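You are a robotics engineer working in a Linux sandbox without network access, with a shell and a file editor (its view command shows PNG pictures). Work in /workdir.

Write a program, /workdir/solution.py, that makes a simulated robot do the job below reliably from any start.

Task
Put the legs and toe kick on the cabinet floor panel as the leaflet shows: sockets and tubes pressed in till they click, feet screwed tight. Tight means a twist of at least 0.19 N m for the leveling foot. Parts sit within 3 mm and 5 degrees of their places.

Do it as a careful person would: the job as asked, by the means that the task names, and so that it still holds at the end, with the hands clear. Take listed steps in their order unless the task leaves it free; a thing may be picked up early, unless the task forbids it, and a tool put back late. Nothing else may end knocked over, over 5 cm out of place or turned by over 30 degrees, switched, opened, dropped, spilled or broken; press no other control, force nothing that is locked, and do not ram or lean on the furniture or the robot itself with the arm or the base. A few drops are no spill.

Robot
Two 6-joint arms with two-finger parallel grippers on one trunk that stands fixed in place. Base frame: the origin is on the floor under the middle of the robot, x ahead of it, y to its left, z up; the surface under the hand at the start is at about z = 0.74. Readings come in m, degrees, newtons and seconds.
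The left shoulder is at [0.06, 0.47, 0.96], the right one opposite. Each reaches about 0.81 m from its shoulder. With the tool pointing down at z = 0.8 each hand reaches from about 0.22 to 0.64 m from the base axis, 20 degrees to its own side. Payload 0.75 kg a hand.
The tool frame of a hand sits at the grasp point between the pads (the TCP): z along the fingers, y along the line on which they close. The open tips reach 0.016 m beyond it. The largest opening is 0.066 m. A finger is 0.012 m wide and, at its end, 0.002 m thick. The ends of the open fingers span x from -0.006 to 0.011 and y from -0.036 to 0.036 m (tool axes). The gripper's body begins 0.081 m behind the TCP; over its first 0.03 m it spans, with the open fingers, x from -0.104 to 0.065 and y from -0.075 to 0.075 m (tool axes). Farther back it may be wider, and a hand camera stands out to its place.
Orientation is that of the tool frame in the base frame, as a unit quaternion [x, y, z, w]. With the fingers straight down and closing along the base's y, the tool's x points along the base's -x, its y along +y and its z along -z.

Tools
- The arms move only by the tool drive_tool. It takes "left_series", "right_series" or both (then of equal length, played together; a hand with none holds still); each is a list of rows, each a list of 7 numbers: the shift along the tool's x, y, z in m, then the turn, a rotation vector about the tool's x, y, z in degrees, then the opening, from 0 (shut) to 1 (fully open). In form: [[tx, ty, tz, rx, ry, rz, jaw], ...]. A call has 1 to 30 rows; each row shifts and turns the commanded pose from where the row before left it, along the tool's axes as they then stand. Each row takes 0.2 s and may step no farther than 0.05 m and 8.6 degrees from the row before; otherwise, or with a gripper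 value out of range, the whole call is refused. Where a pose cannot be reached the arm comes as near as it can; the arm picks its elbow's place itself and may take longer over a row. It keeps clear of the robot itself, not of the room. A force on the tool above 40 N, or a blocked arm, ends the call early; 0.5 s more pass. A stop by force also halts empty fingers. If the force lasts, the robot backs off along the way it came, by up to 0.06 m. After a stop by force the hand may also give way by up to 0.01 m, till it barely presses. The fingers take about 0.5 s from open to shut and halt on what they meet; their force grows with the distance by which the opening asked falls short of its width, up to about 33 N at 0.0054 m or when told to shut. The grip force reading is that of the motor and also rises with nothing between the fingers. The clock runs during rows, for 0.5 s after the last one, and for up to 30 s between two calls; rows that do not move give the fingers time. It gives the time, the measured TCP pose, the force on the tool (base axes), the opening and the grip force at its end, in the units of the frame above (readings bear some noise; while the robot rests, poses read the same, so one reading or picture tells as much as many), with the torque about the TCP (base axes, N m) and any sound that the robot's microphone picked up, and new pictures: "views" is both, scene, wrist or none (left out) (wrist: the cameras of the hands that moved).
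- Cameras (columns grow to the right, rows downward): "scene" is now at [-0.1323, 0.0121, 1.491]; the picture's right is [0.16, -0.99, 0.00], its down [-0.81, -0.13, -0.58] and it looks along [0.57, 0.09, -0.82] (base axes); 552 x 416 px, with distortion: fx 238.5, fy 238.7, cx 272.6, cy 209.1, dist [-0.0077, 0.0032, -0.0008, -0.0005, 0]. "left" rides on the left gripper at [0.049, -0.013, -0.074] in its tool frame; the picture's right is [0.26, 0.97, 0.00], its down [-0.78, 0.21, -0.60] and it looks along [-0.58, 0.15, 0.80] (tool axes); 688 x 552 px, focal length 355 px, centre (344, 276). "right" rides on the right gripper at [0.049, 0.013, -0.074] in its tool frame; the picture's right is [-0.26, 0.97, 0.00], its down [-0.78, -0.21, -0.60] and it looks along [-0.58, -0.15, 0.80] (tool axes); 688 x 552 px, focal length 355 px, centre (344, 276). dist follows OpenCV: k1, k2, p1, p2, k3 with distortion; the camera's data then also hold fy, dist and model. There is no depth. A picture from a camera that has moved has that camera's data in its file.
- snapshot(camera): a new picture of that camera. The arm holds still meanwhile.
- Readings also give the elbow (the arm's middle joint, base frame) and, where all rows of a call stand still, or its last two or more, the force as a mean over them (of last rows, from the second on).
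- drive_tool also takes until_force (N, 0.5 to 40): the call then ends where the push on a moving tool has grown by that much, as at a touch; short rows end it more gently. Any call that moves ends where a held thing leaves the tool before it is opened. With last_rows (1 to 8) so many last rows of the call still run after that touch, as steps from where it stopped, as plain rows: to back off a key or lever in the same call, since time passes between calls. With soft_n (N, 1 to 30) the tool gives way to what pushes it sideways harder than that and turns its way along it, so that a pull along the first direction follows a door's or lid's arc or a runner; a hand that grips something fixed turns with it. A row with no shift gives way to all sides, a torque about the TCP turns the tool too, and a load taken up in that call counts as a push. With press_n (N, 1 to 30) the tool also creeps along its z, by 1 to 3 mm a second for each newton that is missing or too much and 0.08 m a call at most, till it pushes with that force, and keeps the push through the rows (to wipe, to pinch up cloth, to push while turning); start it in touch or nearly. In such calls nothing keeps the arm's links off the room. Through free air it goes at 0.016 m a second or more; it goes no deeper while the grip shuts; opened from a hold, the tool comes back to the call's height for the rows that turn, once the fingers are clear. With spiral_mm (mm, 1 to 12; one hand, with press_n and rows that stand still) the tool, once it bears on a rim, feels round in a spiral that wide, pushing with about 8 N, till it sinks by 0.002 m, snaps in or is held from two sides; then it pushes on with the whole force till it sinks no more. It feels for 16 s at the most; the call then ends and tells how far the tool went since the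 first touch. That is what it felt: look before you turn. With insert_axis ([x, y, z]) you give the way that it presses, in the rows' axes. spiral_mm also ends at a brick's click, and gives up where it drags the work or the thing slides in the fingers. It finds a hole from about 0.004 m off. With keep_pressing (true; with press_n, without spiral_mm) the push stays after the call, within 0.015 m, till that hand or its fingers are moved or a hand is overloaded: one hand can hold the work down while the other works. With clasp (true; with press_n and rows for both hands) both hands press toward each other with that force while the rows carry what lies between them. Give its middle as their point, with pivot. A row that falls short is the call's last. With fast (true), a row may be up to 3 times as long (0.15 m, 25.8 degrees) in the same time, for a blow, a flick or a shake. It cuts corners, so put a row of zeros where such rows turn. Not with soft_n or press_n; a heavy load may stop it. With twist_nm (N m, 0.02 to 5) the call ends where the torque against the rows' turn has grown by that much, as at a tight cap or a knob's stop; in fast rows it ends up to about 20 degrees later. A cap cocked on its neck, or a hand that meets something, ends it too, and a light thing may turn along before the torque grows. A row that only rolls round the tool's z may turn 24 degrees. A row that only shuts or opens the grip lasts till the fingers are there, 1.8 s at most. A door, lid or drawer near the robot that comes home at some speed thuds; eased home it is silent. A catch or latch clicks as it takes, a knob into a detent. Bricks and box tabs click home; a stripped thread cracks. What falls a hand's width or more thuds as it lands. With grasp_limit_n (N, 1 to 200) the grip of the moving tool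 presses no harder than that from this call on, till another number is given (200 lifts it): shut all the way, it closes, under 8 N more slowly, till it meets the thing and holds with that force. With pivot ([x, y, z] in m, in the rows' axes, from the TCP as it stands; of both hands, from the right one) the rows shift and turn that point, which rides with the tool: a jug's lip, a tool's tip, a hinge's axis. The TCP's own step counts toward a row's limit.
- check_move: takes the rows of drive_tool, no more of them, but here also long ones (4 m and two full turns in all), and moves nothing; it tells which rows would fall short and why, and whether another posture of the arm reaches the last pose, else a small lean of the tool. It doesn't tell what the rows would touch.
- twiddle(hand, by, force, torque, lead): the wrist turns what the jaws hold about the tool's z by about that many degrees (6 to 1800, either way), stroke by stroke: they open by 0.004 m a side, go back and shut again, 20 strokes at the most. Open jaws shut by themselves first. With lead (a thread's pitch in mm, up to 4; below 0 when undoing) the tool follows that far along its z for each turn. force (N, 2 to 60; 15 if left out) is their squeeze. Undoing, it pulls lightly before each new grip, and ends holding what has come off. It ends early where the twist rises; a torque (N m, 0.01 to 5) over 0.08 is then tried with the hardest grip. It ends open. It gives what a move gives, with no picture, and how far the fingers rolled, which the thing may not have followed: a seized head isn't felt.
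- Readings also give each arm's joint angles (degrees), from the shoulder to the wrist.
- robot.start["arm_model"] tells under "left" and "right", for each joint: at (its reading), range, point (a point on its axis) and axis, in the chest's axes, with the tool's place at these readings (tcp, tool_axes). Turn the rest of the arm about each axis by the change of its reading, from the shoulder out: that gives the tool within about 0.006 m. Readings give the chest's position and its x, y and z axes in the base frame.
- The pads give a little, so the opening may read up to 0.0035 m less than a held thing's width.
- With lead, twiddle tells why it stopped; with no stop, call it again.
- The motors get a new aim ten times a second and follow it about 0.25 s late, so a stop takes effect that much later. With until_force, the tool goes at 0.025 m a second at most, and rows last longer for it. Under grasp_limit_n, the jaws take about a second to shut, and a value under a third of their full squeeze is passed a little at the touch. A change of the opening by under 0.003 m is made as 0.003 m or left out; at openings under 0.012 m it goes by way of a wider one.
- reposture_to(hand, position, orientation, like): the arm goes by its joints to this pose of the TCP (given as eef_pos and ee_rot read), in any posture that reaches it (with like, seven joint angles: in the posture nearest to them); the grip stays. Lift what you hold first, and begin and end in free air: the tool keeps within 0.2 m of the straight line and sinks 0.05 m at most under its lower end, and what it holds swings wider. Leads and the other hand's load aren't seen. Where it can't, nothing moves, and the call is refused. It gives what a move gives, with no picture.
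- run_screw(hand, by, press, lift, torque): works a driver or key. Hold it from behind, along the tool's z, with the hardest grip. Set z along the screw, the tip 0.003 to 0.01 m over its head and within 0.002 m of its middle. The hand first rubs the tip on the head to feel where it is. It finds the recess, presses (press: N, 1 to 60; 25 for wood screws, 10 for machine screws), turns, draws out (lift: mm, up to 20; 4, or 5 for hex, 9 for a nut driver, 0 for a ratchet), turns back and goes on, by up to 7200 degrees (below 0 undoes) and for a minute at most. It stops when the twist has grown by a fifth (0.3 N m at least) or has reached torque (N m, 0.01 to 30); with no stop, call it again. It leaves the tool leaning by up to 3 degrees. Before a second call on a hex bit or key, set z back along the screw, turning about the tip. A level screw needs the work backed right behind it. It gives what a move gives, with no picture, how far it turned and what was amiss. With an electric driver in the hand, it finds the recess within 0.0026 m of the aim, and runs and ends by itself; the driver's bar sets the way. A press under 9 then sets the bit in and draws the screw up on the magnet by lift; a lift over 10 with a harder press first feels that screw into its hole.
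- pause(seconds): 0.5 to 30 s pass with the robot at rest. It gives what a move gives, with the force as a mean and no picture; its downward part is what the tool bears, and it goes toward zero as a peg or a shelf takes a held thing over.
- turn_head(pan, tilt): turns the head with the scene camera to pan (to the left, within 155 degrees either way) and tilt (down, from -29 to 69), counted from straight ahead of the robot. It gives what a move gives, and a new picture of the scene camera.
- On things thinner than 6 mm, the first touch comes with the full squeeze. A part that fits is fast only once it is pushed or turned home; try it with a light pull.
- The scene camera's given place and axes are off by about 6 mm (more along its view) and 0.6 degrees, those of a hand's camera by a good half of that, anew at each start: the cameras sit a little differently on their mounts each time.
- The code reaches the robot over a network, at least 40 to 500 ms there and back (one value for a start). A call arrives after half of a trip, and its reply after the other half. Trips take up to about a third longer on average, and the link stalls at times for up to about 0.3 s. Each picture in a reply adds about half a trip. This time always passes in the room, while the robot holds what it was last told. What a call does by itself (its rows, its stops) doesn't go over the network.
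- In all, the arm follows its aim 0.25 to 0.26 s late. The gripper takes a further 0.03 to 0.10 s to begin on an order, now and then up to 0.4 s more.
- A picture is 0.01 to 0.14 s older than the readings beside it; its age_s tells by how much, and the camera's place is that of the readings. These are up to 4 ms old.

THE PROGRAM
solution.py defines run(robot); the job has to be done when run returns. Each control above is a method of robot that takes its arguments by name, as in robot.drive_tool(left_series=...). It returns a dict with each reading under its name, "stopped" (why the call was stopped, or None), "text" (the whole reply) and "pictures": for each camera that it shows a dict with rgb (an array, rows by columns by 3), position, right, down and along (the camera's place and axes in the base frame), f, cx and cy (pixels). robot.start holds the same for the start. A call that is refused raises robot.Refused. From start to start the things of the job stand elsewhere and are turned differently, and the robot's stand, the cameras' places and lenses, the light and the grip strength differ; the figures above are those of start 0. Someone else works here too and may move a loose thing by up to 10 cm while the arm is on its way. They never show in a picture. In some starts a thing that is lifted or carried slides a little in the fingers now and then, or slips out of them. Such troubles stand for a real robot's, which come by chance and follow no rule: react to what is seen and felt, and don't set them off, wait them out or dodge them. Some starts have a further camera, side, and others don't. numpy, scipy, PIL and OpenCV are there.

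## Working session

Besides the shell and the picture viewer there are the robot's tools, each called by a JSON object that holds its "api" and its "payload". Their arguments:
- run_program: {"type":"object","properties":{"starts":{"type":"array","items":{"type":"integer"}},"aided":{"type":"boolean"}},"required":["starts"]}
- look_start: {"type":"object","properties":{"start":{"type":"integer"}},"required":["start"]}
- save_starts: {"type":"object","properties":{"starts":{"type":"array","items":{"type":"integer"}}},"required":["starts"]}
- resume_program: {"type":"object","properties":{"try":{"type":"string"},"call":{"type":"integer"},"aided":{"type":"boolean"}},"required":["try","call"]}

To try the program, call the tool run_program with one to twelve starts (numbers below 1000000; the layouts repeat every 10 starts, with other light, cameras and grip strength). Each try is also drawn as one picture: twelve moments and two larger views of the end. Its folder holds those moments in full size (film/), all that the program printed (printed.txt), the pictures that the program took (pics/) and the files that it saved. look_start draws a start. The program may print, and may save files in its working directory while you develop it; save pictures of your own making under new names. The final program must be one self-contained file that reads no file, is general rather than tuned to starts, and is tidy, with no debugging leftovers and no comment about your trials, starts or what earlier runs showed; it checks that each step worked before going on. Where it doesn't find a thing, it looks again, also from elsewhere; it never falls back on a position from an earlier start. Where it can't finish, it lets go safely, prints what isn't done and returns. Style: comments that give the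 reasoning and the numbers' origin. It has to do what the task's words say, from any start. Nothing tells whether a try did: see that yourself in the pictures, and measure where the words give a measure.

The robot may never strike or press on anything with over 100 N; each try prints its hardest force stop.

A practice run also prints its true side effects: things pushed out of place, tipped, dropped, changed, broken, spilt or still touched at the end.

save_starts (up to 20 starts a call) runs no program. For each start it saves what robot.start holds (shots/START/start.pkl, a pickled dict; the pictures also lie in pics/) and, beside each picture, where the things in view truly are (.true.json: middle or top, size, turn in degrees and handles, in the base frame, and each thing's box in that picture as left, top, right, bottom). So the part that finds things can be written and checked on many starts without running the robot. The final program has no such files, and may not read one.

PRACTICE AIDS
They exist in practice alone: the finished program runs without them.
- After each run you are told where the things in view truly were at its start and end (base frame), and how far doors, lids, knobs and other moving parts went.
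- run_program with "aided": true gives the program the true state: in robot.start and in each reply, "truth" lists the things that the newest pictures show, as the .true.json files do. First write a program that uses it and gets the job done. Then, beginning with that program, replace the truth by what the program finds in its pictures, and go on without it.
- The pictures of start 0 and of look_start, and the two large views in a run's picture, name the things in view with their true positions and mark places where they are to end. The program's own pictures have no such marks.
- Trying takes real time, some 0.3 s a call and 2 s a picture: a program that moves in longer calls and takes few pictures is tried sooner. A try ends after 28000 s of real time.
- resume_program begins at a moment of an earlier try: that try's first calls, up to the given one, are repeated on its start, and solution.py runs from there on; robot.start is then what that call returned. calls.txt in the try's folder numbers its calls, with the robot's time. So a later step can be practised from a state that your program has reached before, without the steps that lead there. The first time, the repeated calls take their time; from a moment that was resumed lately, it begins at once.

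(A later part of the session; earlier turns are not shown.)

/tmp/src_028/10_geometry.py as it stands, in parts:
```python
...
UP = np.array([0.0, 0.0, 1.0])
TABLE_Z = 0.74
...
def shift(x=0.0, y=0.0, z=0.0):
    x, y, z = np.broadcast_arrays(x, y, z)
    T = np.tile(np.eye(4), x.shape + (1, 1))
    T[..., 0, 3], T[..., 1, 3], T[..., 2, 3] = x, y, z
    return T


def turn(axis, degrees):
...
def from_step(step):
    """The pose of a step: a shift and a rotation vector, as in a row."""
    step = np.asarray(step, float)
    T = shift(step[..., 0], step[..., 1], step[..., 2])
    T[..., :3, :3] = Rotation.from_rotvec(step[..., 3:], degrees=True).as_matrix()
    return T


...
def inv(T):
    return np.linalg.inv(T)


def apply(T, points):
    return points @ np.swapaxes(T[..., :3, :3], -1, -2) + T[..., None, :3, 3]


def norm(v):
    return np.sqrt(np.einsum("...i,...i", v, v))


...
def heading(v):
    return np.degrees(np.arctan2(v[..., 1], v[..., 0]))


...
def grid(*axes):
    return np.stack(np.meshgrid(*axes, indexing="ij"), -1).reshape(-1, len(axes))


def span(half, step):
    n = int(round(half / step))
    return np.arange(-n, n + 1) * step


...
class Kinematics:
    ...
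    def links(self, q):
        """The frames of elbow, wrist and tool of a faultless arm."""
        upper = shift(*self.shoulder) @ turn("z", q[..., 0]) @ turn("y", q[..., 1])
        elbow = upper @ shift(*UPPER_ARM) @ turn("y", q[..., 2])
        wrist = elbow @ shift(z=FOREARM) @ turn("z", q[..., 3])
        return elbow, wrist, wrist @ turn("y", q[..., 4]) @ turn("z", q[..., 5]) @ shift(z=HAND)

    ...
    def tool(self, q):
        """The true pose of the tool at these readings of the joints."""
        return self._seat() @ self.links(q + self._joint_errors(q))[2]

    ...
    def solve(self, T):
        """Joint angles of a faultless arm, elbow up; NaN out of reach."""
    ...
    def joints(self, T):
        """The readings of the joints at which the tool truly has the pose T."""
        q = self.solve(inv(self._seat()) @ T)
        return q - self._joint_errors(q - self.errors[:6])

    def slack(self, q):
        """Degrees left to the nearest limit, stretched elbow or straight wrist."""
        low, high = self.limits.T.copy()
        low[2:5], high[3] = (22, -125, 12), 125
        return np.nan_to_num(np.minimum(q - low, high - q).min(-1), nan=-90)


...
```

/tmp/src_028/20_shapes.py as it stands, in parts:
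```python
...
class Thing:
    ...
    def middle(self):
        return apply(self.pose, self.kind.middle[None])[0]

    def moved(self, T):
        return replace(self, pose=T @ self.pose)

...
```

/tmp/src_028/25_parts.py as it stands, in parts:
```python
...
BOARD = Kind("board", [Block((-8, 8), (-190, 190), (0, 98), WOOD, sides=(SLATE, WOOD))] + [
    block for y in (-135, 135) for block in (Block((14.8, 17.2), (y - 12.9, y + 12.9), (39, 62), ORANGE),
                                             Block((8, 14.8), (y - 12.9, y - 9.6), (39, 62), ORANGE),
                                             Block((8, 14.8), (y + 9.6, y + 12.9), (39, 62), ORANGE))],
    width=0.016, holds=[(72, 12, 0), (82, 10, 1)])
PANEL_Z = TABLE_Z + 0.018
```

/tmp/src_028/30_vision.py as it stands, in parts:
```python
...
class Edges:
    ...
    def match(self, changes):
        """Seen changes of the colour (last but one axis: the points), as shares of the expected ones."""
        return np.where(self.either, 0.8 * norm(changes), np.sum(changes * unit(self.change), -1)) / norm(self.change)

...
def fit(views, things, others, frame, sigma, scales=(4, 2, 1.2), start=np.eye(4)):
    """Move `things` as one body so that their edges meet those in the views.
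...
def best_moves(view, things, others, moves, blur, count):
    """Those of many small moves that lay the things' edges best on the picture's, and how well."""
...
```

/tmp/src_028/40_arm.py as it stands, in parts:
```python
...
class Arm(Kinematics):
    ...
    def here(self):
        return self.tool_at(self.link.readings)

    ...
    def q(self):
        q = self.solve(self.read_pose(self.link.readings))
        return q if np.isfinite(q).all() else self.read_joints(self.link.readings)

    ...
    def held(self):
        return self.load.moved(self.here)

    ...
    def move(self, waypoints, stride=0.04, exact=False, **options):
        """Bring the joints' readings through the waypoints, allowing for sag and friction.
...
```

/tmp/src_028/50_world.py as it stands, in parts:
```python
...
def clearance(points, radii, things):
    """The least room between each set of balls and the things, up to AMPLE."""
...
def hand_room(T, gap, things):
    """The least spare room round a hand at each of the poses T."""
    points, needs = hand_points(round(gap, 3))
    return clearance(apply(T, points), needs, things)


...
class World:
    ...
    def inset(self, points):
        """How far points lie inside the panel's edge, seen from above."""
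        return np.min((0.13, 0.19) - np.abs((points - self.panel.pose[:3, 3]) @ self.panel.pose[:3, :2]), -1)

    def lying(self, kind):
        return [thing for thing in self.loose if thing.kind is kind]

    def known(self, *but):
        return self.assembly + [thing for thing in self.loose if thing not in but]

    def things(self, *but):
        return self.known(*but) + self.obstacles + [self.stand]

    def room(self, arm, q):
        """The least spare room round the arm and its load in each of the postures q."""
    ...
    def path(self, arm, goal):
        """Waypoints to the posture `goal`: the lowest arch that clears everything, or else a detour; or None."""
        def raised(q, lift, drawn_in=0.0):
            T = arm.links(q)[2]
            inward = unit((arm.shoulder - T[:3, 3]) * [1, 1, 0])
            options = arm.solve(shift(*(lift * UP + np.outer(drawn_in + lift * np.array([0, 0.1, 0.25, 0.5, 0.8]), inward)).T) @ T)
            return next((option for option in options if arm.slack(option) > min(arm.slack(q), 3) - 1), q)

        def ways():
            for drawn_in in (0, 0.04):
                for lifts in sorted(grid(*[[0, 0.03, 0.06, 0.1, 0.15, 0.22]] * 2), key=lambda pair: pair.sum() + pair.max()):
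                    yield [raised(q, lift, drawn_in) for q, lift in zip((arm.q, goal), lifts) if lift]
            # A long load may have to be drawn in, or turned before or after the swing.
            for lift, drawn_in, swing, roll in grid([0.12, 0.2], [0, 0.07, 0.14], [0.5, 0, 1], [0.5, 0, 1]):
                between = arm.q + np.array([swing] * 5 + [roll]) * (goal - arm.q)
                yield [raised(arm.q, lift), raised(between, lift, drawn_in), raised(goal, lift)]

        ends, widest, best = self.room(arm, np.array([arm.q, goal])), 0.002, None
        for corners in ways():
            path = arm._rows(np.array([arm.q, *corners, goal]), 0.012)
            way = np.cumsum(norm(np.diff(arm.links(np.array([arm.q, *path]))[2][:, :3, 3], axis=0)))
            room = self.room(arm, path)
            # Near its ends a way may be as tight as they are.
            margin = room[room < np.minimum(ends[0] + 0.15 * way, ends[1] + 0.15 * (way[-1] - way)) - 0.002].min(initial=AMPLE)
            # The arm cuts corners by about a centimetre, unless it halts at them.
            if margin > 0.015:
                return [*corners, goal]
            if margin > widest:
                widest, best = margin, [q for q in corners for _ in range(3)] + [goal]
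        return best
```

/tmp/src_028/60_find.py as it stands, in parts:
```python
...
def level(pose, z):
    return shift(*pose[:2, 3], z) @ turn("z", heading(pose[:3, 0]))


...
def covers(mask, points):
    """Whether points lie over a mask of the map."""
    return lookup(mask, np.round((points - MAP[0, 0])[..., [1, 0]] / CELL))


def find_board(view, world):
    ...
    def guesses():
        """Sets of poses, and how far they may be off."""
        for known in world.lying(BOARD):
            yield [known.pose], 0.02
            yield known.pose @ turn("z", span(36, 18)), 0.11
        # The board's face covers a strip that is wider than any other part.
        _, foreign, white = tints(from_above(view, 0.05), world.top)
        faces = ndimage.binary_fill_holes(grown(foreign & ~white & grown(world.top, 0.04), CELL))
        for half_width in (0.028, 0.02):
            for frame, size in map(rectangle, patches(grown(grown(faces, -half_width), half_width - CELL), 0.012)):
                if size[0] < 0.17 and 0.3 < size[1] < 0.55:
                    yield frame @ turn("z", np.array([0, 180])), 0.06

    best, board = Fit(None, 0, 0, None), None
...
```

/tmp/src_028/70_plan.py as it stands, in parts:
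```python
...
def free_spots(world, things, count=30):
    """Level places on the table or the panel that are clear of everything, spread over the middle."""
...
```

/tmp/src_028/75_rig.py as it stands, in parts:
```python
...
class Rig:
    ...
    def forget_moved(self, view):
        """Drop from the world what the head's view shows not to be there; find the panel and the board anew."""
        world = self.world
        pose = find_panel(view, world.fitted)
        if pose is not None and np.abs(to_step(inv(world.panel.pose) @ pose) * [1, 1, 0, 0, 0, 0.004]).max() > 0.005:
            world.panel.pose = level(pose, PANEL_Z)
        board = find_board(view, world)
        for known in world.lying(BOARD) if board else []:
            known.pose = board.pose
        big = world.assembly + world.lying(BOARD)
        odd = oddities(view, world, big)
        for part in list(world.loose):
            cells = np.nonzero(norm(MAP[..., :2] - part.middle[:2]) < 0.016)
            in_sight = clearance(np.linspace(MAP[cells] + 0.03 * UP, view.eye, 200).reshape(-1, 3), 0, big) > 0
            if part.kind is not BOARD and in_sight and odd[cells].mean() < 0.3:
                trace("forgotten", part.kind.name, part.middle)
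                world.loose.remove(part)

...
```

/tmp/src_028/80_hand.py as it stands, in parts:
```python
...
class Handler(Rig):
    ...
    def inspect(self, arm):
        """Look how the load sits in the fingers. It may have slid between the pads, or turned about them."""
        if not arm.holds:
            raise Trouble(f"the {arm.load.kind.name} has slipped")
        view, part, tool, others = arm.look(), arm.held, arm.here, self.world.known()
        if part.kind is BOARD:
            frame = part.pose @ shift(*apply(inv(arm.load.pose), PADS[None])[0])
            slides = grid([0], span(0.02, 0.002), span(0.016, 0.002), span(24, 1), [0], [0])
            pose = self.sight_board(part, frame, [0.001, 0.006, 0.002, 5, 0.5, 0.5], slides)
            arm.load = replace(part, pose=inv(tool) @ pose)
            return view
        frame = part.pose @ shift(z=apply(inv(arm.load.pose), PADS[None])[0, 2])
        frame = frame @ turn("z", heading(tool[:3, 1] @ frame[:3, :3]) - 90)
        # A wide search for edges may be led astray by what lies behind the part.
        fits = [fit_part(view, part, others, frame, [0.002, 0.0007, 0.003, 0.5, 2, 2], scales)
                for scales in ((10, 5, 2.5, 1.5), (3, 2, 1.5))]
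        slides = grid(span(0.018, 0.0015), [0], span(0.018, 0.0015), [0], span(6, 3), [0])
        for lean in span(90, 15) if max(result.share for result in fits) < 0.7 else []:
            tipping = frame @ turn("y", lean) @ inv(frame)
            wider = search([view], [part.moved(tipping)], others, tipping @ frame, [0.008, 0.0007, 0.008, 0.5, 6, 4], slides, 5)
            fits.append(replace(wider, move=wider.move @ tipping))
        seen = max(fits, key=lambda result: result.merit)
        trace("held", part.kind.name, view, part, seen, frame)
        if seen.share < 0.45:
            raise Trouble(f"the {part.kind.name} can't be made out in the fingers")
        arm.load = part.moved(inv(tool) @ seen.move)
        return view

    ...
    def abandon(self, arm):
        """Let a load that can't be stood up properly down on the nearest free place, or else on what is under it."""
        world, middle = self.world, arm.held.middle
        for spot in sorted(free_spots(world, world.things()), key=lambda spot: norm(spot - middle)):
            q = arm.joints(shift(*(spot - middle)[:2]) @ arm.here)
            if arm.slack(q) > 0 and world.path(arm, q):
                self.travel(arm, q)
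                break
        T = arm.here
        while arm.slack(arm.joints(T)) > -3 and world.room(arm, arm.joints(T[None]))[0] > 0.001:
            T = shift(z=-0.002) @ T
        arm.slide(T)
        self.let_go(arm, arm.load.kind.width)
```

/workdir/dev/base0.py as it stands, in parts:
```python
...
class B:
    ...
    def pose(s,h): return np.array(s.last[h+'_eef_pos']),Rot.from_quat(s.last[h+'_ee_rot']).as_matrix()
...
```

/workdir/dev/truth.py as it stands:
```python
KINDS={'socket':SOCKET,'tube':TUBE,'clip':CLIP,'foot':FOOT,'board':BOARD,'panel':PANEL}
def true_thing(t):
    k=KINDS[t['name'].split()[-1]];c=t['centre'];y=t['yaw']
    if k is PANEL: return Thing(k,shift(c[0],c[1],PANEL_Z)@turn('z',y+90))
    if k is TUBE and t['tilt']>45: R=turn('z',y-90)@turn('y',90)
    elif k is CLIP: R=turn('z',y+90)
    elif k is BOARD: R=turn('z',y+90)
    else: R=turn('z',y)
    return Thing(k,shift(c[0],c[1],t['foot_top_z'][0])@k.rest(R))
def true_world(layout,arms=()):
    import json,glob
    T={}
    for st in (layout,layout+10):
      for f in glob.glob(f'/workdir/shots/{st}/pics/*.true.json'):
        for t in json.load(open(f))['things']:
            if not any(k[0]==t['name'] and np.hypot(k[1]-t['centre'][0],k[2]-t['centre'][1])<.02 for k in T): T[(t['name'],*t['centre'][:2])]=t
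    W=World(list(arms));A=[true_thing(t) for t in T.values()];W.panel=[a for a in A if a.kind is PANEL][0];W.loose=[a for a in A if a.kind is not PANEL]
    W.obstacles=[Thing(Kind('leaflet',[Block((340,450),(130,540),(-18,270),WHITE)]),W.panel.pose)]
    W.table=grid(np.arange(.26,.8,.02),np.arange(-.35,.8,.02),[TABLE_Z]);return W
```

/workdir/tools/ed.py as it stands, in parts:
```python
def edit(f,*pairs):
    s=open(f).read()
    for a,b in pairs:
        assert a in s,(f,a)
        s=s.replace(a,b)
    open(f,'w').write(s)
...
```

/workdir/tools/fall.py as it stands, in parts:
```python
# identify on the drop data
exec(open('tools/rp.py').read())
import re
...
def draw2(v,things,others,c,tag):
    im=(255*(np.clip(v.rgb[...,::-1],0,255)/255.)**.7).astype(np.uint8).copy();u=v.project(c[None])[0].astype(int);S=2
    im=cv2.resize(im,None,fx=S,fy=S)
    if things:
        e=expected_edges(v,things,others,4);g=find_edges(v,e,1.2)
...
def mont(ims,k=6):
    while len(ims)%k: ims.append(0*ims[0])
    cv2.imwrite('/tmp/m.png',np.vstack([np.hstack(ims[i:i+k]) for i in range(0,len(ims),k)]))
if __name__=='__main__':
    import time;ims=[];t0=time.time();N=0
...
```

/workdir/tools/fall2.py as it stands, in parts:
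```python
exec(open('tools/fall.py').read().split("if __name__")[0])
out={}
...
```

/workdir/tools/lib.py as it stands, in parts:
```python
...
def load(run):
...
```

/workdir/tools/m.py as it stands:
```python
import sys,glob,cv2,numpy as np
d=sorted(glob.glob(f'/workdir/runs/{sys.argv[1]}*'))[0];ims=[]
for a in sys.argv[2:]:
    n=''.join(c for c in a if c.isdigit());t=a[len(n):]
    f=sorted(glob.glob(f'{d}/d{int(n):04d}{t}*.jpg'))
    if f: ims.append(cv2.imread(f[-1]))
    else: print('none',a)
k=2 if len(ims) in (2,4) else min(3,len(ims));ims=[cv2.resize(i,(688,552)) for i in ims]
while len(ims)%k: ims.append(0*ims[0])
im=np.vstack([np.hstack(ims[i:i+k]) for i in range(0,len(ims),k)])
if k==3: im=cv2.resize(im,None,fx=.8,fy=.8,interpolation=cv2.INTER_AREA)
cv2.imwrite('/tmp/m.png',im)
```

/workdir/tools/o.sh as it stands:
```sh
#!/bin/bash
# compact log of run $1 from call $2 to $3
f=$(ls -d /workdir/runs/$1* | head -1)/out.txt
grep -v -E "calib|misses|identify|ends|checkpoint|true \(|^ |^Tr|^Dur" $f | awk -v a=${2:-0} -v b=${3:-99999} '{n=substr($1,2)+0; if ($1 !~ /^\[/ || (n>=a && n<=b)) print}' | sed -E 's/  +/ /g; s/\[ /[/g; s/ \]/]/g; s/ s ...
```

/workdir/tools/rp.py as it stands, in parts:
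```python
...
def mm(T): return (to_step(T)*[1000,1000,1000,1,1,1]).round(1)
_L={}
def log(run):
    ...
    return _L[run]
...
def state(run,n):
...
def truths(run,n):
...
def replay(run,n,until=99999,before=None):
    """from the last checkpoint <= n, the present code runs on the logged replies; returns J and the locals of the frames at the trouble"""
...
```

```bash
cd /workdir; cat > /tmp/a.py <<'EOF'
exec(open('tools/rp.py').read())
J,F=replay('028_start60',173,182)
W=J.world;arm=J.arms[0];q=F['travel']['q'];print(arm.q.round(),q.round(),arm.slack(q),W.room(arm,np.array([arm.q,q])))
names=lambda T:[t.kind.name for t in T]
def who(q):
    T=arm.tool(q);pts=apply(T@arm.load.pose,BOARD.outline);o=[]
    for t in W.things():
        a=clearance(pts,0,[t]);b=hand_room(T,.016,[t])
        if min(a,b)<.008:o.append((t.kind.name,round(a*1000),round(b*1000)))
    return o
print(who(arm.q),who(q))
for s in np.linspace(0,1,9):
    qq=arm.q+s*(q-arm.q);T=shift(z=.15)@arm.links(qq)[2];qq=arm.solve(T);print(round(s,2),T[:3,3].round(2),heading((T@arm.load.pose)[:3,0]).round(),who(qq) if np.isfinite(qq).all() else 'nan')
print([ (s.centre[:2]*1000).round() for s in W.obstacles[0].kind.solids][::3])
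EOF
python3 /tmp/a.py 2>&1 | cut -c1-250
```

```text
ended at 181 Trouble('the left arm has no free way') ['advance', 'make_way', 'set_down', 'bring', 'travel']
[-26.  42.  71.  -2.  66.  64.] [44. 46. 60. -1. 73. 28.] 24.20190963718396 [0.016 0.016]
[] []
0.0 [0.53 0.24 0.98] 0.0 []
0.12 [0.57 0.31 0.98] 14.0 []
0.25 [0.59 0.39 0.99] 27.0 []
0.38 [0.6  0.47 0.99] 40.0 [('leaflet', -13, -1)]
0.5 [0.59 0.55 0.99] 54.0 [('leaflet', -38, -15)]
0.62 [0.58 0.63 0.99] 67.0 [('leaflet', -33, -1)]
0.75 [0.55 0.71 0.99] 80.0 [('leaflet', -38, 16)]
0.88 [0.51 0.78 0.99] 94.0 [('leaflet', -37, 16)]
1.0 [0.46 0.85 0.99] 107.0 []
[array([1025.,  508.]), array([688., 438.]), array([653., 530.]), array([651., 653.]), array([648., 796.])]
```

```bash
cd /workdir; cat > /tmp/e.py <<'EOF'
exec(open('tools/ed.py').read())
edit('src/50_world.py',
('''                yield [raised(arm.q, lift), raised(between, lift, drawn_in), raised(goal, lift)]
''','''                yield [raised(arm.q, lift), raised(between, lift, drawn_in), raised(goal, lift)]
            for lift, drawn_in, roll in grid([0.12, 0.2, 0.32], [0.1, 0.2], [0, -45, 45]):
                yield [raised(arm.q, lift), *(raised(q, lift, drawn_in) + [0, 0, 0, 0, 0, roll] for q in (arm.q, goal)),
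                       raised(goal, lift)]
'''),
('''            room = self.room(arm, path)
''','''            room = np.where(arm.slack(path) > min(arm.slack(arm.q), arm.slack(goal), 3) - 2, self.room(arm, path), -1)
'''))
edit('src/75_rig.py',
('''        for known in world.lying(BOARD) if board else []:
            known.pose = board.pose
''','''        if board and world.lying(BOARD):
            world.lying(BOARD)[0].pose = board.pose
        elif board and all(part.kind is not BOARD for part in world.fitted):
            world.loose.append(board)
'''))
edit('src/60_find.py',
('''                    yield frame @ turn("z", np.array([0, 180])), 0.06
''','''                    z = PANEL_Z if world.inset(frame[:3, 3]) > 0 else TABLE_Z
                    yield level(frame, z) @ turn("z", np.array([0, 180])), 0.06
'''))
edit('src/80_hand.py',
('''span(0.02, 0.002), span(0.016, 0.002), span(24, 1), [0], [0])''','''span(0.02, 0.002), span(0.036, 0.002), span(24, 1), [0], [0])'''),
('''[0.001, 0.006, 0.002, 5, 0.5, 0.5]''','''[0.001, 0.006, 0.004, 5, 0.5, 0.5]'''),
('''        world, middle = self.world, arm.held.middle
        for spot in sorted(free_spots(world, world.things()), key=lambda spot: norm(spot - middle)):
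            q = arm.joints(shift(*(spot - middle)[:2]) @ arm.here)
            if arm.slack(q) > 0 and world.path(arm, q):
''','''        world, points = self.world, apply(arm.held.pose, arm.load.kind.outline)
        base = np.array([*arm.held.middle[:2], points[:, 2].min()])
        for spot in sorted([np.array([*base[:2], TABLE_Z]), *free_spots(world, world.things())], key=lambda spot: norm(spot - base)):
            q, landed = arm.joints(shift(*(spot - base)[:2]) @ arm.here), points + spot - base + 0.006 * UP
            if (covers(world.top, landed).all() and clearance(landed, 0, world.things()) > 0.005
                    and arm.slack(q) > 0 and world.path(arm, q)):
'''))
EOF
python3 /tmp/e.py; cat > /tmp/a.py <<'EOF'
exec(open('tools/rp.py').read())
import time
J,F=replay('028_start60',173,181)
W=J.world;arm=J.arms[0];q=F['travel']['q'];t=time.time();p=W.path(arm,q);print(time.time()-t,None if p is None else np.round(p))
def trace(*w):
    if w[0]=='held': print(w[1],round(w[4].share,2),mm(inv(w[5])@w[4].move@w[5]))
t=time.time();J,F=replay('028_start65',1094,1104);print(time.time()-t)
EOF
python3 /tmp/a.py 2>&1 | cut -c1-250; sed -n '/def slack/,/def /p' src/10_geometry.py
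```

```text
ended at 181 Stop('end') ['advance', 'make_way', 'set_down', 'bring', 'travel', 'move', 'command', 'call', 'f']
1.1791608333587646 [[-26.  35.  58.  -2.  85.  64.]
 [-25.  -3. 115.  -2.  67.  65.]
 [ 45.   0. 108.  -1.  70.  28.]
 [ 44.  42.  44.  -1.  93.  27.]
 [ 44.  46.  60.  -1.  73.  28.]]
board 0.82 [ 0.9  0.8  0.1 -0.   0.1  0.2]
board 0.39 [-0.2 -3.4 -2.6  6.1 -0.  -0.1]
ended at 1103 Trouble('the board is not where it was') ['advance', 'take', 'inspect', 'sight_board']
3.113656997680664
    def slack(self, q):
        """Degrees left to the nearest limit, stretched elbow or straight wrist."""
        low, high = self.limits.T.copy()
        low[2:5], high[3] = (22, -125, 12), 125
        return np.nan_to_num(np.minimum(q - low, high - q).min(-1), nan=-90)


def camera_pose(picture):
```

```bash
cd /workdir; cat > /tmp/a.py <<'EOF'
exec(open('tools/fall.py').read().split("if __name__")[0])
J,F=replay('028_start65',1094,1104);L=F['sight_board'];W=J.world;v=L['view'];b=L['board'];fr=L['frame'];oth=W.assembly+L['others']
print(b.middle,J.arms[0].here[:3,3])
ims=[]
for dz in (0,-.012,-.02,-.026):
    f=fit([v],[b],oth,fr,[0.001, 0.006, 0.02, 5, 0.5, 0.5],(2.4,1.2,2,1.2),shift(z=dz));print(dz,round(f.share,2),round(f.found),mm(inv(fr)@f.move@fr));ims.append(draw2(v,[b.moved(f.move)],oth,b.middle,str(dz)))
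mv,me=best_moves(v,[b],oth,fr@from_step(L['moves'])@inv(fr),1.2,8)
for m,e in zip(mv,me): print(mm(inv(fr)@m@fr),round(e,1))
mont([cv2.resize(i,None,fx=1.5,fy=1.5) for i in ims],4)
EOF
python3 /tmp/a.py 2>&1 | cut -c1-250
```

```text
ended at 1103 Trouble('the board is not where it was') ['advance', 'take', 'inspect', 'sight_board']
[0.4242 0.5587 0.8112] [0.4191 0.5567 0.8375]
0 0.87 31 [ -0.2  -0.3 -21.5  -0.4   0.1   0.2]
-0.012 0.87 31 [ -0.2  -0.3 -21.5  -0.4   0.1   0.2]
-0.02 0.87 31 [ -0.2  -0.3 -21.5  -0.4   0.1   0.2]
-0.026 0.87 31 [ -0.2  -0.3 -21.5  -0.4   0.1   0.2]
[  0.  -6. -30.  -3.   0.   0.] 6.5
[  0. -16. -32.  -5.   0.   0.] 6.3
[  0. -12. -20.   3.  -0.   0.] 5.5
[  0.   2. -26.  -2.   0.   0.] 5.5
```

View /tmp/m.png

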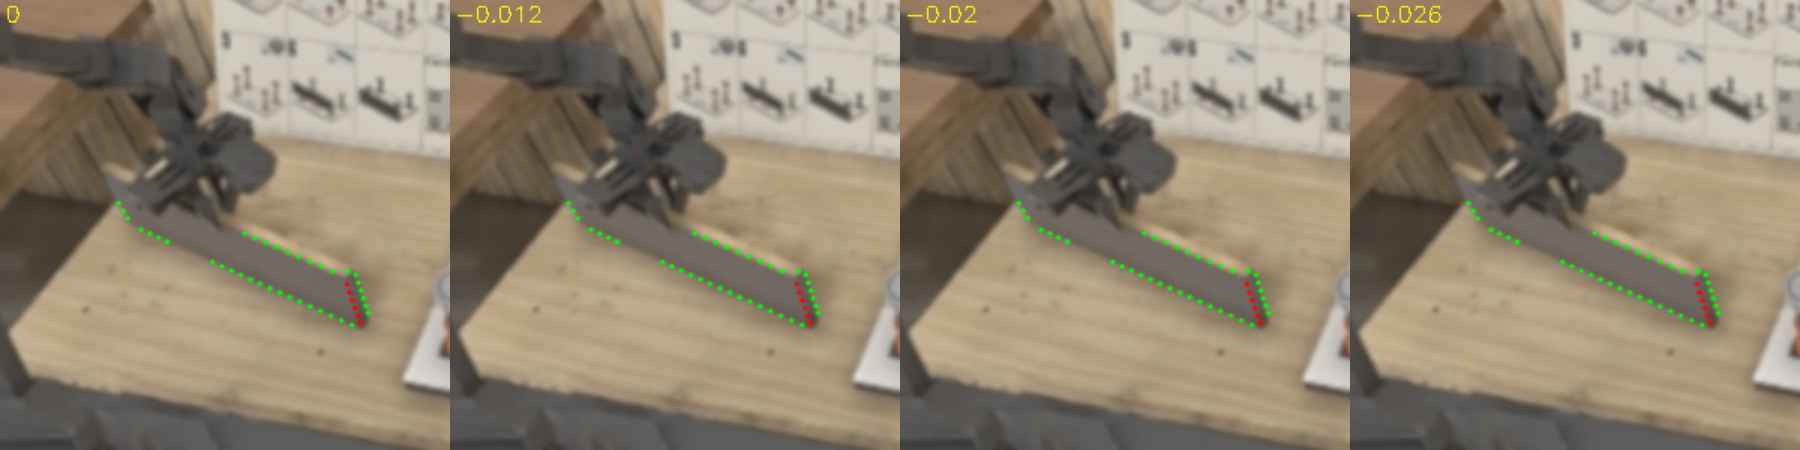

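```bash
cd /workdir; sed -i 's/\[0.001, 0.006, 0.004, 5, 0.5, 0.5\]/[0.001, 0.01, 0.015, 5, 0.5, 0.5]/' src/80_hand.py; tools/o.sh 028_start60 473 575 | grep -v "true sock" | cut -c1-100 | head -48; python3 tools/m.py 028_start60 482held 482seat 495held 2>&1 | tail -3
```

```text
[473 872s] seat 0.91 n 255 [0.4 0.1 0.6 -0.1 0.2 0.1]
[473 872s] part clip 0.79 n 104 [-0.5 -0.6 -0.3 -0. -0.1 0.6]
[473 872s] off [-0.4 -0.6 1.5 0.1 0. 0.6]
[473 872s] DONE the clip at the front left
[473 872s] == the foot at the rear right left 0.0 True 0.0 tilts 0.0 0.0
[475 877s] take foot 0.90 n 247 [-0.4 0.2 1.5 0.1 0.1 -0.]
[478 882s] at grasp [-2.3 0. -1.3 0. -0.5 -0.] [-2.5 5.4 1.7]
[479 884s] gripped 0.0509 [-1.5 4.1 1.]
[481 885s] held foot 0.90 n 351 [0.8 -0.2 -0.3 -0.1 -0. 0.]
[483 888s] held foot 0.87 n 359 [-0.1 -0. 0. -0. 0.1 0.]
[483 888s] seat 0.66 n 122 [-13.7 -1.3 0.6 -0. -0. 0.]
[487 895s] over [0.3 1.3 2.8 0. 0. 0.]
[489 898s] wiggle [1.2 -0.4 -0.9 -0.2 -0.2 0.1] [-0.3 -0.8 8.7]
[490 902s] wiggle [1.2 -0.6 -1. -0.2 -0.2 -0.] [1.4 -2.9 12.4]
[491 905s] wiggle [1.2 -0.4 -1. -0.1 -0.1 -0.2] [-0.2 -1.1 11.]
[495 909s] held foot 0.90 n 360 [0. 0. 0.1 0. 0.4 -0.]
[495 909s] seat 0.70 n 126 [1.3 0.5 0.8 -0. -0. 0.]
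[498 914s] over [0.2 -0.5 4.2 0. 0. 0.]
[500 916s] wiggle [-0.1 0.4 -1.2 -0.4 -0.3 0.3] [-0.4 1.1 8.3]
[501 920s] wiggle [0. 0.3 -1.2 -0.4 -0.3 0.3] [0.9 -1.8 11.4]
[502 924s] wiggle [0. 0.3 -1.3 -0.3 -0.2 0.4] [1.9 -2.4 12.1]
[506 928s] held foot 0.90 n 363 [0. -0. -0. -0. 0.2 0.]
[506 928s] seat 0.72 n 136 [-0.3 0.2 0.4 -0. 0. 0.]
[509 932s] over [-0.5 1.6 0.9 0. 0. 0.]
[511 935s] wiggle [1.7 -3. -0.7 -0.5 -0.2 0.3] [2.6 -1.9 8.5]
[512 939s] wiggle [1.8 -3.1 -0.9 -0.4 -0.2 0.3] [2.5 -2.9 12.]
[513 943s] wiggle [1.8 -3.1 -0.9 -0.4 -0.2 0.2] [-1.9 1.8 8.3]
[517 946s] held foot 0.90 n 358 [0.1 0. 0. -0. 0.6 0.]
[517 946s] seat 0.72 n 138 [0.8 -0.5 0.6 -0. 0. 0.1]
[519 949s] over [-0.1 -0.2 7.2 0. 0. 0.]
[521 952s] wiggle [-0.1 -1. -0.8 -0.4 -0.2 -0.1] [0.7 -0.7 8.3]
[522 956s] wiggle [-0.2 -0.8 -0.9 -0.3 -0.3 -0.2] [-0.5 0.2 7.3]
[523 960s] wiggle [0. -0.8 -0.9 -0.3 -0.5 -0.4] [2.5 -2.4 10.6]
[527 963s] held foot 0.90 n 362 [0. 0. 0. -0. 0.2 0.]
[527 963s] seat 0.69 n 131 [-0. 0.2 0.5 -0. -0. -0.2]
[530 968s] over [0.5 -0.4 4.4 0. 0. 0.]
[532 971s] wiggle [-0.5 0.2 -0.9 -0.2 -0.1 -0.] [-1.8 0.5 6.8]
[533 975s] wiggle [-0.4 0.1 -0.9 -0.4 -0.3 -0.1] [1.7 -1.1 9.4]
[534 979s] wiggle [-1.1 0.3 -0.7 -0.4 -0.3 -0.] [-1.6 1.8 7.2]
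[538 982s] held foot 0.90 n 362 [0.1 0. -0. 0. 0.3 -0.]
[538 982s] seat 0.69 n 134 [-0.3 0. 0.6 -0. -0. 0.1]
[540 986s] over [-0.4 0.5 4.6 0. 0. 0.]
[542 989s] wiggle [-0.4 -0.4 -1.1 -0.2 -0. 0.1] [1.6 -1.2 9.9]
[543 992s] wiggle [-0.4 -0.2 -1.1 -0. -0.1 0.2] [2.1 -2.4 11.2]
[544 996s] wiggle [-0.5 0. -1.1 -0. -0.1 0.1] [0.1 0.2 8.8]
[546 998s] TROUBLE the foot does not go in
[548 1001s] held foot 0.83 n 357 [0. -0. -0. 0. 0.3 -0.]
[550 1005s] down [0.5 -0. 0.5 -0.1 -0.1 0.1] [0. 1.3 14.6]
none 482held
none 482seat
```

```bash
cd /workdir; python3 tools/m.py 028_start60 483seat 495seat 506seat 473seat; cat > /tmp/a.py <<'EOF'
exec(open('tools/rp.py').read())
for n in (473,483,495,548): print(n,[(t['name'][-5:],t['centre'],t['yaw']) for t in truths('028_start60',n) if 'panel' in t['name'] or 'foot' in t['name'] and t['centre'][2]>.8])
J=state('028_start60',473);print(J.world.panel.pose[:3,3])
EOF
python3 /tmp/a.py; tools/o.sh 028_start60 693 770 | grep seat
```

```text
473 [('panel', [0.361, 0.261, 0.749], -88.0)]
483 [('panel', [0.361, 0.261, 0.749], -88.0), (' foot', [0.448, 0.129, 0.889], -104.0)]
495 [('panel', [0.361, 0.261, 0.749], -88.0), (' foot', [0.435, 0.129, 0.886], -104.0)]
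548 [('panel', [0.361, 0.261, 0.749], -88.0), (' foot', [0.301, 0.297, 0.802], -92.0)]
[0.3613 0.2632 0.758 ]
[693 1227s] seat 0.57 n 102 [0.1 -0.1 -0.1 0.1 0. -0.]
[703 1244s] seat 0.75 n 171 [-10.8 -0.3 0.4 -0. 0. 0.1]
[714 1262s] seat 0.73 n 175 [1. 0.2 0.4 -0. 0. 0.]
[725 1281s] seat 0.72 n 174 [0.3 -0.1 0.5 -0. 0. 0.]
[737 1300s] seat 0.73 n 174 [-0.1 -0. 0.6 0. -0. -0.2]
[748 1318s] seat 0.72 n 173 [-0.5 -0.1 0.5 -0. 0. 0.2]
[758 1335s] seat 0.72 n 174 [0.3 0.1 0.5 0. 0. -0.1]
```

View /tmp/m.png

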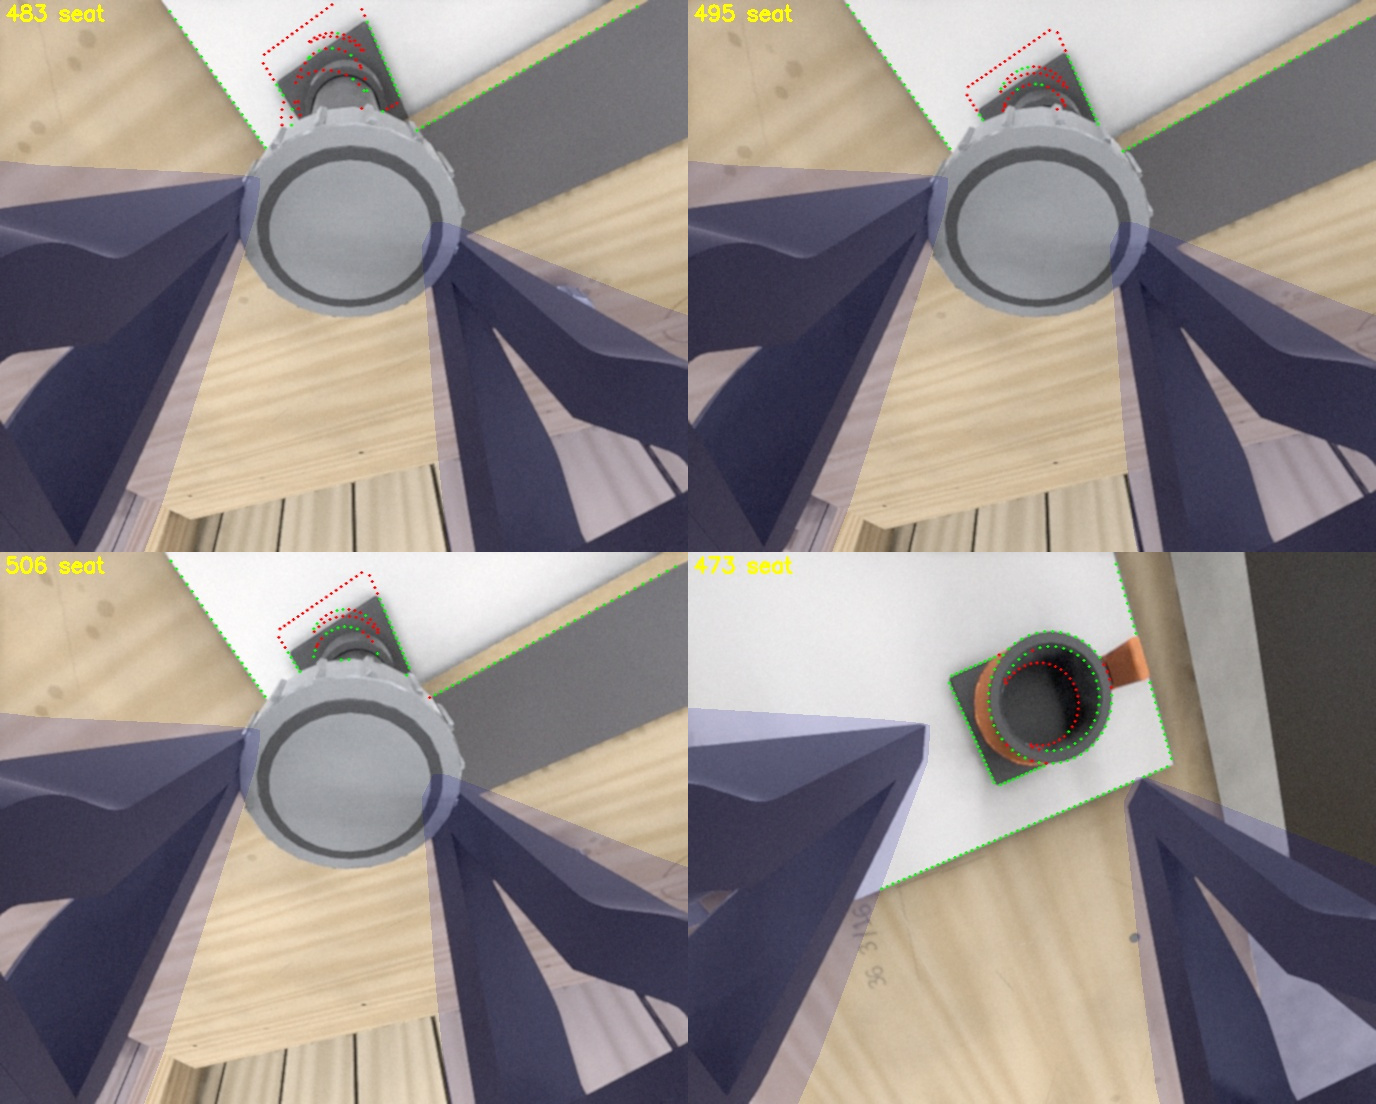

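```bash
cd /workdir; cat > tools/fs.py <<'EOF'
# per run: stops, calls per seat
exec(open('tools/rp.py').read())
import re
for d in sorted(glob.glob(f'runs/{sys.argv[1]}*')):
    run=d[5:];done=[int(m[1]) for l in open(d+'/out.txt') if (m:=re.match(r'\[(\d+) \d+s\] DONE',l))]
    print(run[-2:],*np.diff([0]+done),'|',*[f"{n}:{re.sub(r'.*hand.: ','',str(r['stopped']))[:26]};" for n,(nm,k,r) in log(run).items() if r.get('stopped')]);_L.clear()
EOF
python3 tools/fs.py 028 | cut -c1-220
```

```text
60 103 22 23 24 84 111 22 39 22 23 220 292 187 138 |
61 79 23 22 24 25 40 38 39 21 23 351 169 184 191 42 |
62 98 24 23 23 25 38 40 73 21 21 414 210 204 218 42 | 340:the force on the tool pass;
63 77 24 23 22 25 37 38 40 23 26 167 159 165 136 34 |
64 74 31 23 25 23 39 38 39 21 24 139 172 196 165 54 |
65 113 34 24 24 39 39 38 40 23 40 230 169 123 154 |
66 127 23 20 38 38 38 37 38 24 23 457 116 212 142 38 | 83:the force on the tool pass; 101:the force on the tool pass; 123:the force on the tool pass; 567:the held thing left the to;
67 87 21 23 24 38 41 37 37 31 23 304 135 137 149 57 |
68 94 23 23 45 60 37 39 38 23 21 147 148 178 189 40 |
69 76 41 39 23 63 39 40 37 22 22 151 142 131 152 33 |
```

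```bash
cd /workdir; tools/o.sh 028_start66 76 127 | grep -v -E "seat|held|part" | cut -c1-110; echo; tools/o.sh 028_start62 328 368 | grep -v -E "seat|held|part"| cut -c1-110
```

```text
[77 201s] descend [0.4 -1.4 1.8 0. 0. 0.] [2.1 -2.1 0.1]
[79 206s] push 12 [0.498 0.0171 0.7846] [3. -3.2 14.1]
[80 207s] push 18 [0.4981 0.017 0.7845] [-0.6 0.3 22.4]
[81 209s] push 24 [0.4984 0.0167 0.7841] [4.8 -4.9 29.8]
[82 211s] push 30 [0.4985 0.0166 0.784] [3.6 -4.7 36.1]
[83 212s] push 36 [0.4992 0.0155 0.7853] [-0.1 -0.3 0.4] stopped in row 4 (left hand): the force on the tool p
[87 218s] off [0.4 -0.2 1.3 3. 0. 0.2]
[95 230s] descend [0. -0.3 1.3 0. 0. 0.] [2.6 -2.7 -1.9]
[97 235s] push 12 [0.4982 0.0166 0.7841] [4.6 -4.3 16.1]
[98 237s] push 18 [0.4985 0.0164 0.7839] [2.2 -2.7 22.7]
[99 239s] push 24 [0.499 0.0163 0.7834] [4.7 -4.2 29.8]
[100 240s] push 30 [0.4992 0.0161 0.7832] [1.2 -0.7 35.2]
[101 242s] push 36 [0.5 0.0148 0.7847] [1.3 -1. 0.4] stopped in row 4 (left hand): the force on the tool passe
[105 247s] off [0.7 -0.4 0.7 2.5 0. 0.2]
[112 258s] descend [-0.3 1.9 1.7 0. 0. 0.] [-2.9 3.3 0.5]
[117 266s] descend [-0.9 1.2 -0.5 0. 0. 0.] [-2.8 3. 0.1]
[119 271s] push 12 [0.4984 0.0162 0.7836] [3.6 -3.8 14.5]
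[120 273s] push 18 [0.4985 0.0161 0.7836] [-1.2 1.1 22.5]
[121 275s] push 24 [0.4986 0.0161 0.7835] [-3.3 2.3 29.5]
[122 276s] push 30 [0.4986 0.0162 0.7836] [2.6 -2. 34.7]
[123 278s] push 36 [0.4998 0.0149 0.7851] [0.9 -1.8 0.9] stopped in row 5 (left hand): the force on the tool p
[127 284s] off [0.2 -0. 1.2 2.6 0. 0.2]
[127 284s] DONE the socket at the rear right
[127 284s] == the socket at the rear left left 1.0 True 0.0 tilts 0.0 0.0

[334 597s] descend [-0.4 -0.3 1.7 0. 0. 0.] [0.8 -1. -1.7]
[336 601s] push 12 [0.3646 0.2616 0.8458] [2.4 -2.9 14.6]
[337 602s] push 18 [0.3645 0.2616 0.8457] [3.3 -3.4 21.3]
[338 604s] push 24 [0.3645 0.2616 0.8456] [3.3 -3.1 28.3]
[339 605s] push 30 [0.3645 0.2616 0.8455] [4.1 -3.3 34.2]
[340 606s] push 36 [0.3644 0.2612 0.8457] [1. -1. 5.4] stopped in row 4 (left hand): the force on the tool pas
[344 611s] off [-0.1 -0.1 0.7 0.4 0. -0.]
[344 611s] DONE the tube at the front left
[344 611s] == the clip at the front right left 0.0 True 0.0 tilts 0.0 0.0
[346 615s] take clip 0.78 n 217 [0.2 0.6 0.5 -0. 0. 0.6]
[348 618s] at grasp [-0.4 0.9 0.2 0.1 0. -0.1] [0.8 0.3 1.8]
[349 620s] gripped 0.0423 [-0.6 -1. 5.1]
[355 631s] over [-0.1 0.2 5.7 0. 0. 0.]
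[357 633s] wiggle [-0.2 1.1 -10.5 -0.1 -0.1 -0.1] [3.5 -7. 2.5]
[358 635s] slid [-0.3 1.1 10. 0.3 0.2 0.2] [1.2 -4.2 2.9]
[360 638s] slid [-0.4 0.1 2.2 0.1 0. -0.2] [1.9 -4.7 10.1]
[365 644s] off [-0.4 0.6 1.4 0.4 0. 0.7]
[365 644s] DONE the clip at the front right
[365 644s] == the clip at the front left left 0.0 True 0.0 tilts 0.0 0.0
[367 650s] take clip 0.85 n 256 [-0.3 0. 0.6 -0. 0.1 -0.]
```

```bash
cd /workdir; tools/o.sh 028_start66 400 870 | grep -E "stroke|descend|screw|off|==|rolled" | cut -c1-100 | awk '{ if ($3=="descend") d++; else { if (d) printf("(%d descends) ", d); d=0; print } }'
```

```text
[406 793s] off [-0.9 -0.2 1.9 0. 0. 0.6]
[406 793s] == the foot at the rear right right 2.4 True 0.0 tilts 30.0 30.0
[426 830s] off [-1.5 -0.7 12.4 0.6 0. -0.]
[426 830s] screw left 13
(2 descends) [442 868s] stroke 12.2 5 12 13 0.09 [-3.1 2.7 1.4] [0.9 -1. -1.2] 12.2 0.0505
(3 descends) [462 903s] stroke 10.8 5 12 13 0.11 [-6.6 5.8 2.1] [0.8 0.1 2.3] 10.8 0.0516
(1 descends) [473 925s] stroke 10.2 5 12 13 0.12 [-7.2 6.4 2.2] [0.7 0.1 -1.] 10.1 0.0508
(2 descends) [489 954s] stroke 9.2 5 12 13 0.06 [2. -1.4 3.8] [1.3 0.9 2.] 9.2 0.0516
(4 descends) [515 1000s] stroke 8.5 5 12 13 0.12 [-6. 4.7 0.9] [0.8 -0.3 0.1] 8.5 0.0508
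(1 descends) [526 1021s] stroke 7.8 5 12 13 0.13 [-5.2 5.2 2.2] [1.3 -0.1 2.] 7.7 0.0516
(2 descends) [543 1052s] stroke 7.1 5 12 13 0.13 [-5.2 5.2 2.] [1.1 0.4 2.2] 7.0 0.0508
(1 descends) [554 1073s] stroke 6.3 5 12 13 0.16 [-7.1 6.1 0.5] [0.8 1.9 -4.2] 6.2 0.0496
(2 descends) [567 1096s] stroke 5.7 5 1 13 -0.03 [-3.1 5. -1.8] [0.2 1.3 -5.5] 5.5 0.0484
(3 descends) [586 1129s] stroke 5.7 5 12 13 0.13 [-8.3 7.5 -0.6] [1.1 0.4 6.6] 5.4 0.0508
(4 descends) [613 1176s] stroke 5.1 5 12 13 0.14 [-7.6 6.4 3.5] [1.3 -1.1 4.2] 4.7 0.0516
(3 descends) [634 1214s] stroke 4.2 5 12 13 0.08 [-5.1 3.8 0.9] [1.2 -1.7 9.8] 3.9 0.051
(5 descends) [664 1267s] stroke 3.4 5 12 13 0.16 [-6.5 6. 1.8] [1.3 -1.2 6.3] 3.2 0.0519
(3 descends) [683 1301s] stroke 2.7 5 12 13 0.13 [-8. 6.7 1.] [1.7 0.1 3.1] 2.4 0.051
(5 descends) [715 1356s] stroke 2.1 5 10 11 0.1 [-7.3 6.8 2.] [1.6 -0.8 1.4] 1.7 0.0516
(4 descends) [748 1408s] stroke 1.6 18 8 9 0.08 [-2.3 2.5 0.6] [0.1 -0.2 3.6] 1.0 0.051
(3 descends) [776 1450s] stroke 0.6 18 8 9 0.07 [-4. 4.4 6.] [0.6 -0.4 6.] 0.5 0.051
(5 descends) [814 1511s] stroke 0.3 18 8 9 0.23 [-5.6 6. 1.] [2.2 -2.8 5.9] 0.0 0.0502
(3 descends) [837 1550s] stroke -0.4 18 4 9 0.71 [1.7 -2.7 -0.3] [2.2 -0.7 2.2] -0.5 0.0502
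(2 descends) [863 1592s] off [-1.6 0.3 0.1 0.5 0. 0.]
[863 1592s] == the foot at the rear left left 5.3 True 0.0 tilts 30.0 30.0
```

```bash
cd /workdir; cat > tools/snaps.py <<'EOF'
# sounds per run, by seat
exec(open('tools/rp.py').read())
import re
for d in sorted(glob.glob(f'runs/{sys.argv[1]}*')):
    run=d[5:];done=[int(m[1]) for l in open(d+'/out.txt') if (m:=re.match(r'\[(\d+) \d+s\] DONE',l))]
    print(run[-2:],*[f"{np.searchsorted(done,n)}:{r['heard']}" for n,(nm,k,r) in log(run).items() if r.get('heard')]);_L.clear()
EOF
python3 tools/snaps.py 028; tools/o.sh 028_start66 56 76 | grep -v -E "seat" | cut -c1-110; cat > /tmp/a.py <<'EOF'
exec(open('tools/rp.py').read())
last=None
for n in range(60,900):
    s=[(t['centre'],t['tilt'],t['foot_top_z']) for t in truths('028_start66',n) if 'socket' in t['name'] and norm(np.array(t['centre'][:2])-[.5,.018])<.02]
    if s and s[0][1:]!=last: print(n,s[0],end='; ');last=s[0][1:]
EOF
python3 /tmp/a.py; echo; tools/o.sh 028_start62 300 330 | grep -v -E "seat" | cut -c1-110 | tail -14
```

```text
60 0:snap 1:snap 2:snap 3:snap 4:snap 5:snap 6:snap 7:snap
61 0:snap 1:snap 2:snap 3:snap 4:snap 5:snap 6:snap 7:snap
62 0:snap 1:snap 2:snap 3:snap 4:snap 5:snap 6:snap 7:snap
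63 0:snap 1:snap 2:snap 3:snap 4:snap 5:snap 6:snap 7:snap
64 0:snap 1:snap 2:snap 3:snap 4:snap 5:snap 6:snap 7:snap
65 0:snap 1:snap 2:snap 3:snap 4:snap 5:snap 6:snap 7:snap
66 1:snap 2:snap 3:snap 4:snap 5:snap 6:snap 7:snap 10:snap
67 0:snap 1:snap 2:snap 3:snap 4:snap 5:snap 6:snap 7:snap
68 0:snap 1:snap 2:snap 3:snap 4:snap 5:snap 6:snap 7:snap
69 0:snap 1:snap 2:snap 3:snap 4:snap 5:snap 6:snap 7:snap
[58 169s] over [0.5 0.4 4.7 0. 0. 0.]
[60 172s] wiggle [-0.1 -0.9 -2.9 -0. 0.3 0.3] [1.2 -1.1 5.2]
[61 174s] wiggle [-0.2 -0.8 -5.5 -0.1 0.5 0.5] [2.9 -3.7 12.9]
[62 175s] push 12 [0.4985 0.0174 0.7867] [2.4 -2.9 14.5]
[63 177s] push 18 [0.4982 0.0175 0.7857] [2.1 -1.7 19.9]
[64 179s] push 24 [0.4986 0.0176 0.7842] [6.7 -6. 28.4]
[65 180s] push 30 [0.4986 0.0176 0.784] [3.1 -3.3 32.1]
[69 188s] part socket 0.70 n 113 [0.5 -0.4 -0.6 -1.5 -2.1 -0.6]
[69 188s] off [1.3 -0.9 0.8 2.6 0. -0.5]
[71 191s] part socket 0.69 n 118 [-1. 0.7 0.7 0.2 -0.7 0.8]
60 ([0.503, 0.017, 0.775], 2, [0.754, 0.797]); 61 ([0.503, 0.017, 0.773], 3, [0.751, 0.794]); 62 ([0.503, 0.017, 0.771], 3, [0.75, 0.793]); 63 ([0.503, 0.017, 0.771], 3, [0.749, 0.792]); 64 ([0.503, 0.017, 0.769], 4, [0.747, 0.791]); 65 ([0.503, 0.017, 0.769], 3, [0.747, 0.79]); 83 ([0.503, 0.017, 0.768], 3, [0.747, 0.789]); 101 ([0.503, 0.017, 0.768], 2, [0.747, 0.789]); 238 ([0.503, 0.017, 0.768], 2, [0.747, 0.788]); 240 ([0.503, 0.017, 0.768], 1, [0.747, 0.788]); 422 ([0.503, 0.017, 0.767], 1, [0.748, 0.787]); 441 ([0.503, 0.017, 0.767], 1, [0.747, 0.787]); 587 ([0.502, 0.017, 0.768], 1, [0.748, 0.788]); 588 ([0.502, 0.017, 0.767], 1, [0.747, 0.787]); 611 ([0.502, 0.017, 0.767], 0, [0.747, 0.787]); 664 ([0.502, 0.017, 0.767], 1, [0.747, 0.787]); 
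[305 561s] gripped 0.03 [-1. 0.4 3.5]
[307 562s] held tube 0.93 n 191 [0.5 -0.1 -0.2 0.1 -0.1 0.]
[309 564s] held tube 0.85 n 137 [0. -0. -0. -0. 0.1 0.]
[313 570s] over [-1.6 1. 3. 0. 0. 0.]
[315 573s] wiggle [0.9 -0.4 -2.5 -0.2 0.2 -0.1] [2.9 -3.7 3.6]
[316 574s] wiggle [5.8 2.1 -8.1 0.3 -0.6 -0.3] [1.8 -3.4 3.7]
[318 576s] straight [3.7 1.4 7.8 0.3 -0.4 -0.2] [-4. 3.6 2.9]
[319 578s] push 12 [0.3626 0.2625 0.8333] [5.9 -5.1 6.8]
[320 579s] push 18 [0.3627 0.2627 0.8331] [4.8 -3.8 19.7]
[321 580s] push 24 [0.3627 0.2626 0.8326] [3.1 -3.9 23.7]
[322 582s] push 30 [0.3625 0.2625 0.8293] [6.2 -5.3 21.4]
[326 587s] part tube 0.77 n 74 [-0.6 1.5 0.4 -0.7 -0.2 -0.]
[326 587s] off [-0.5 1. 2. 0.7 0. -0.]
[328 588s] part tube 0.77 n 54 [0. -0.1 0.2 -0. -0. -0.]
```

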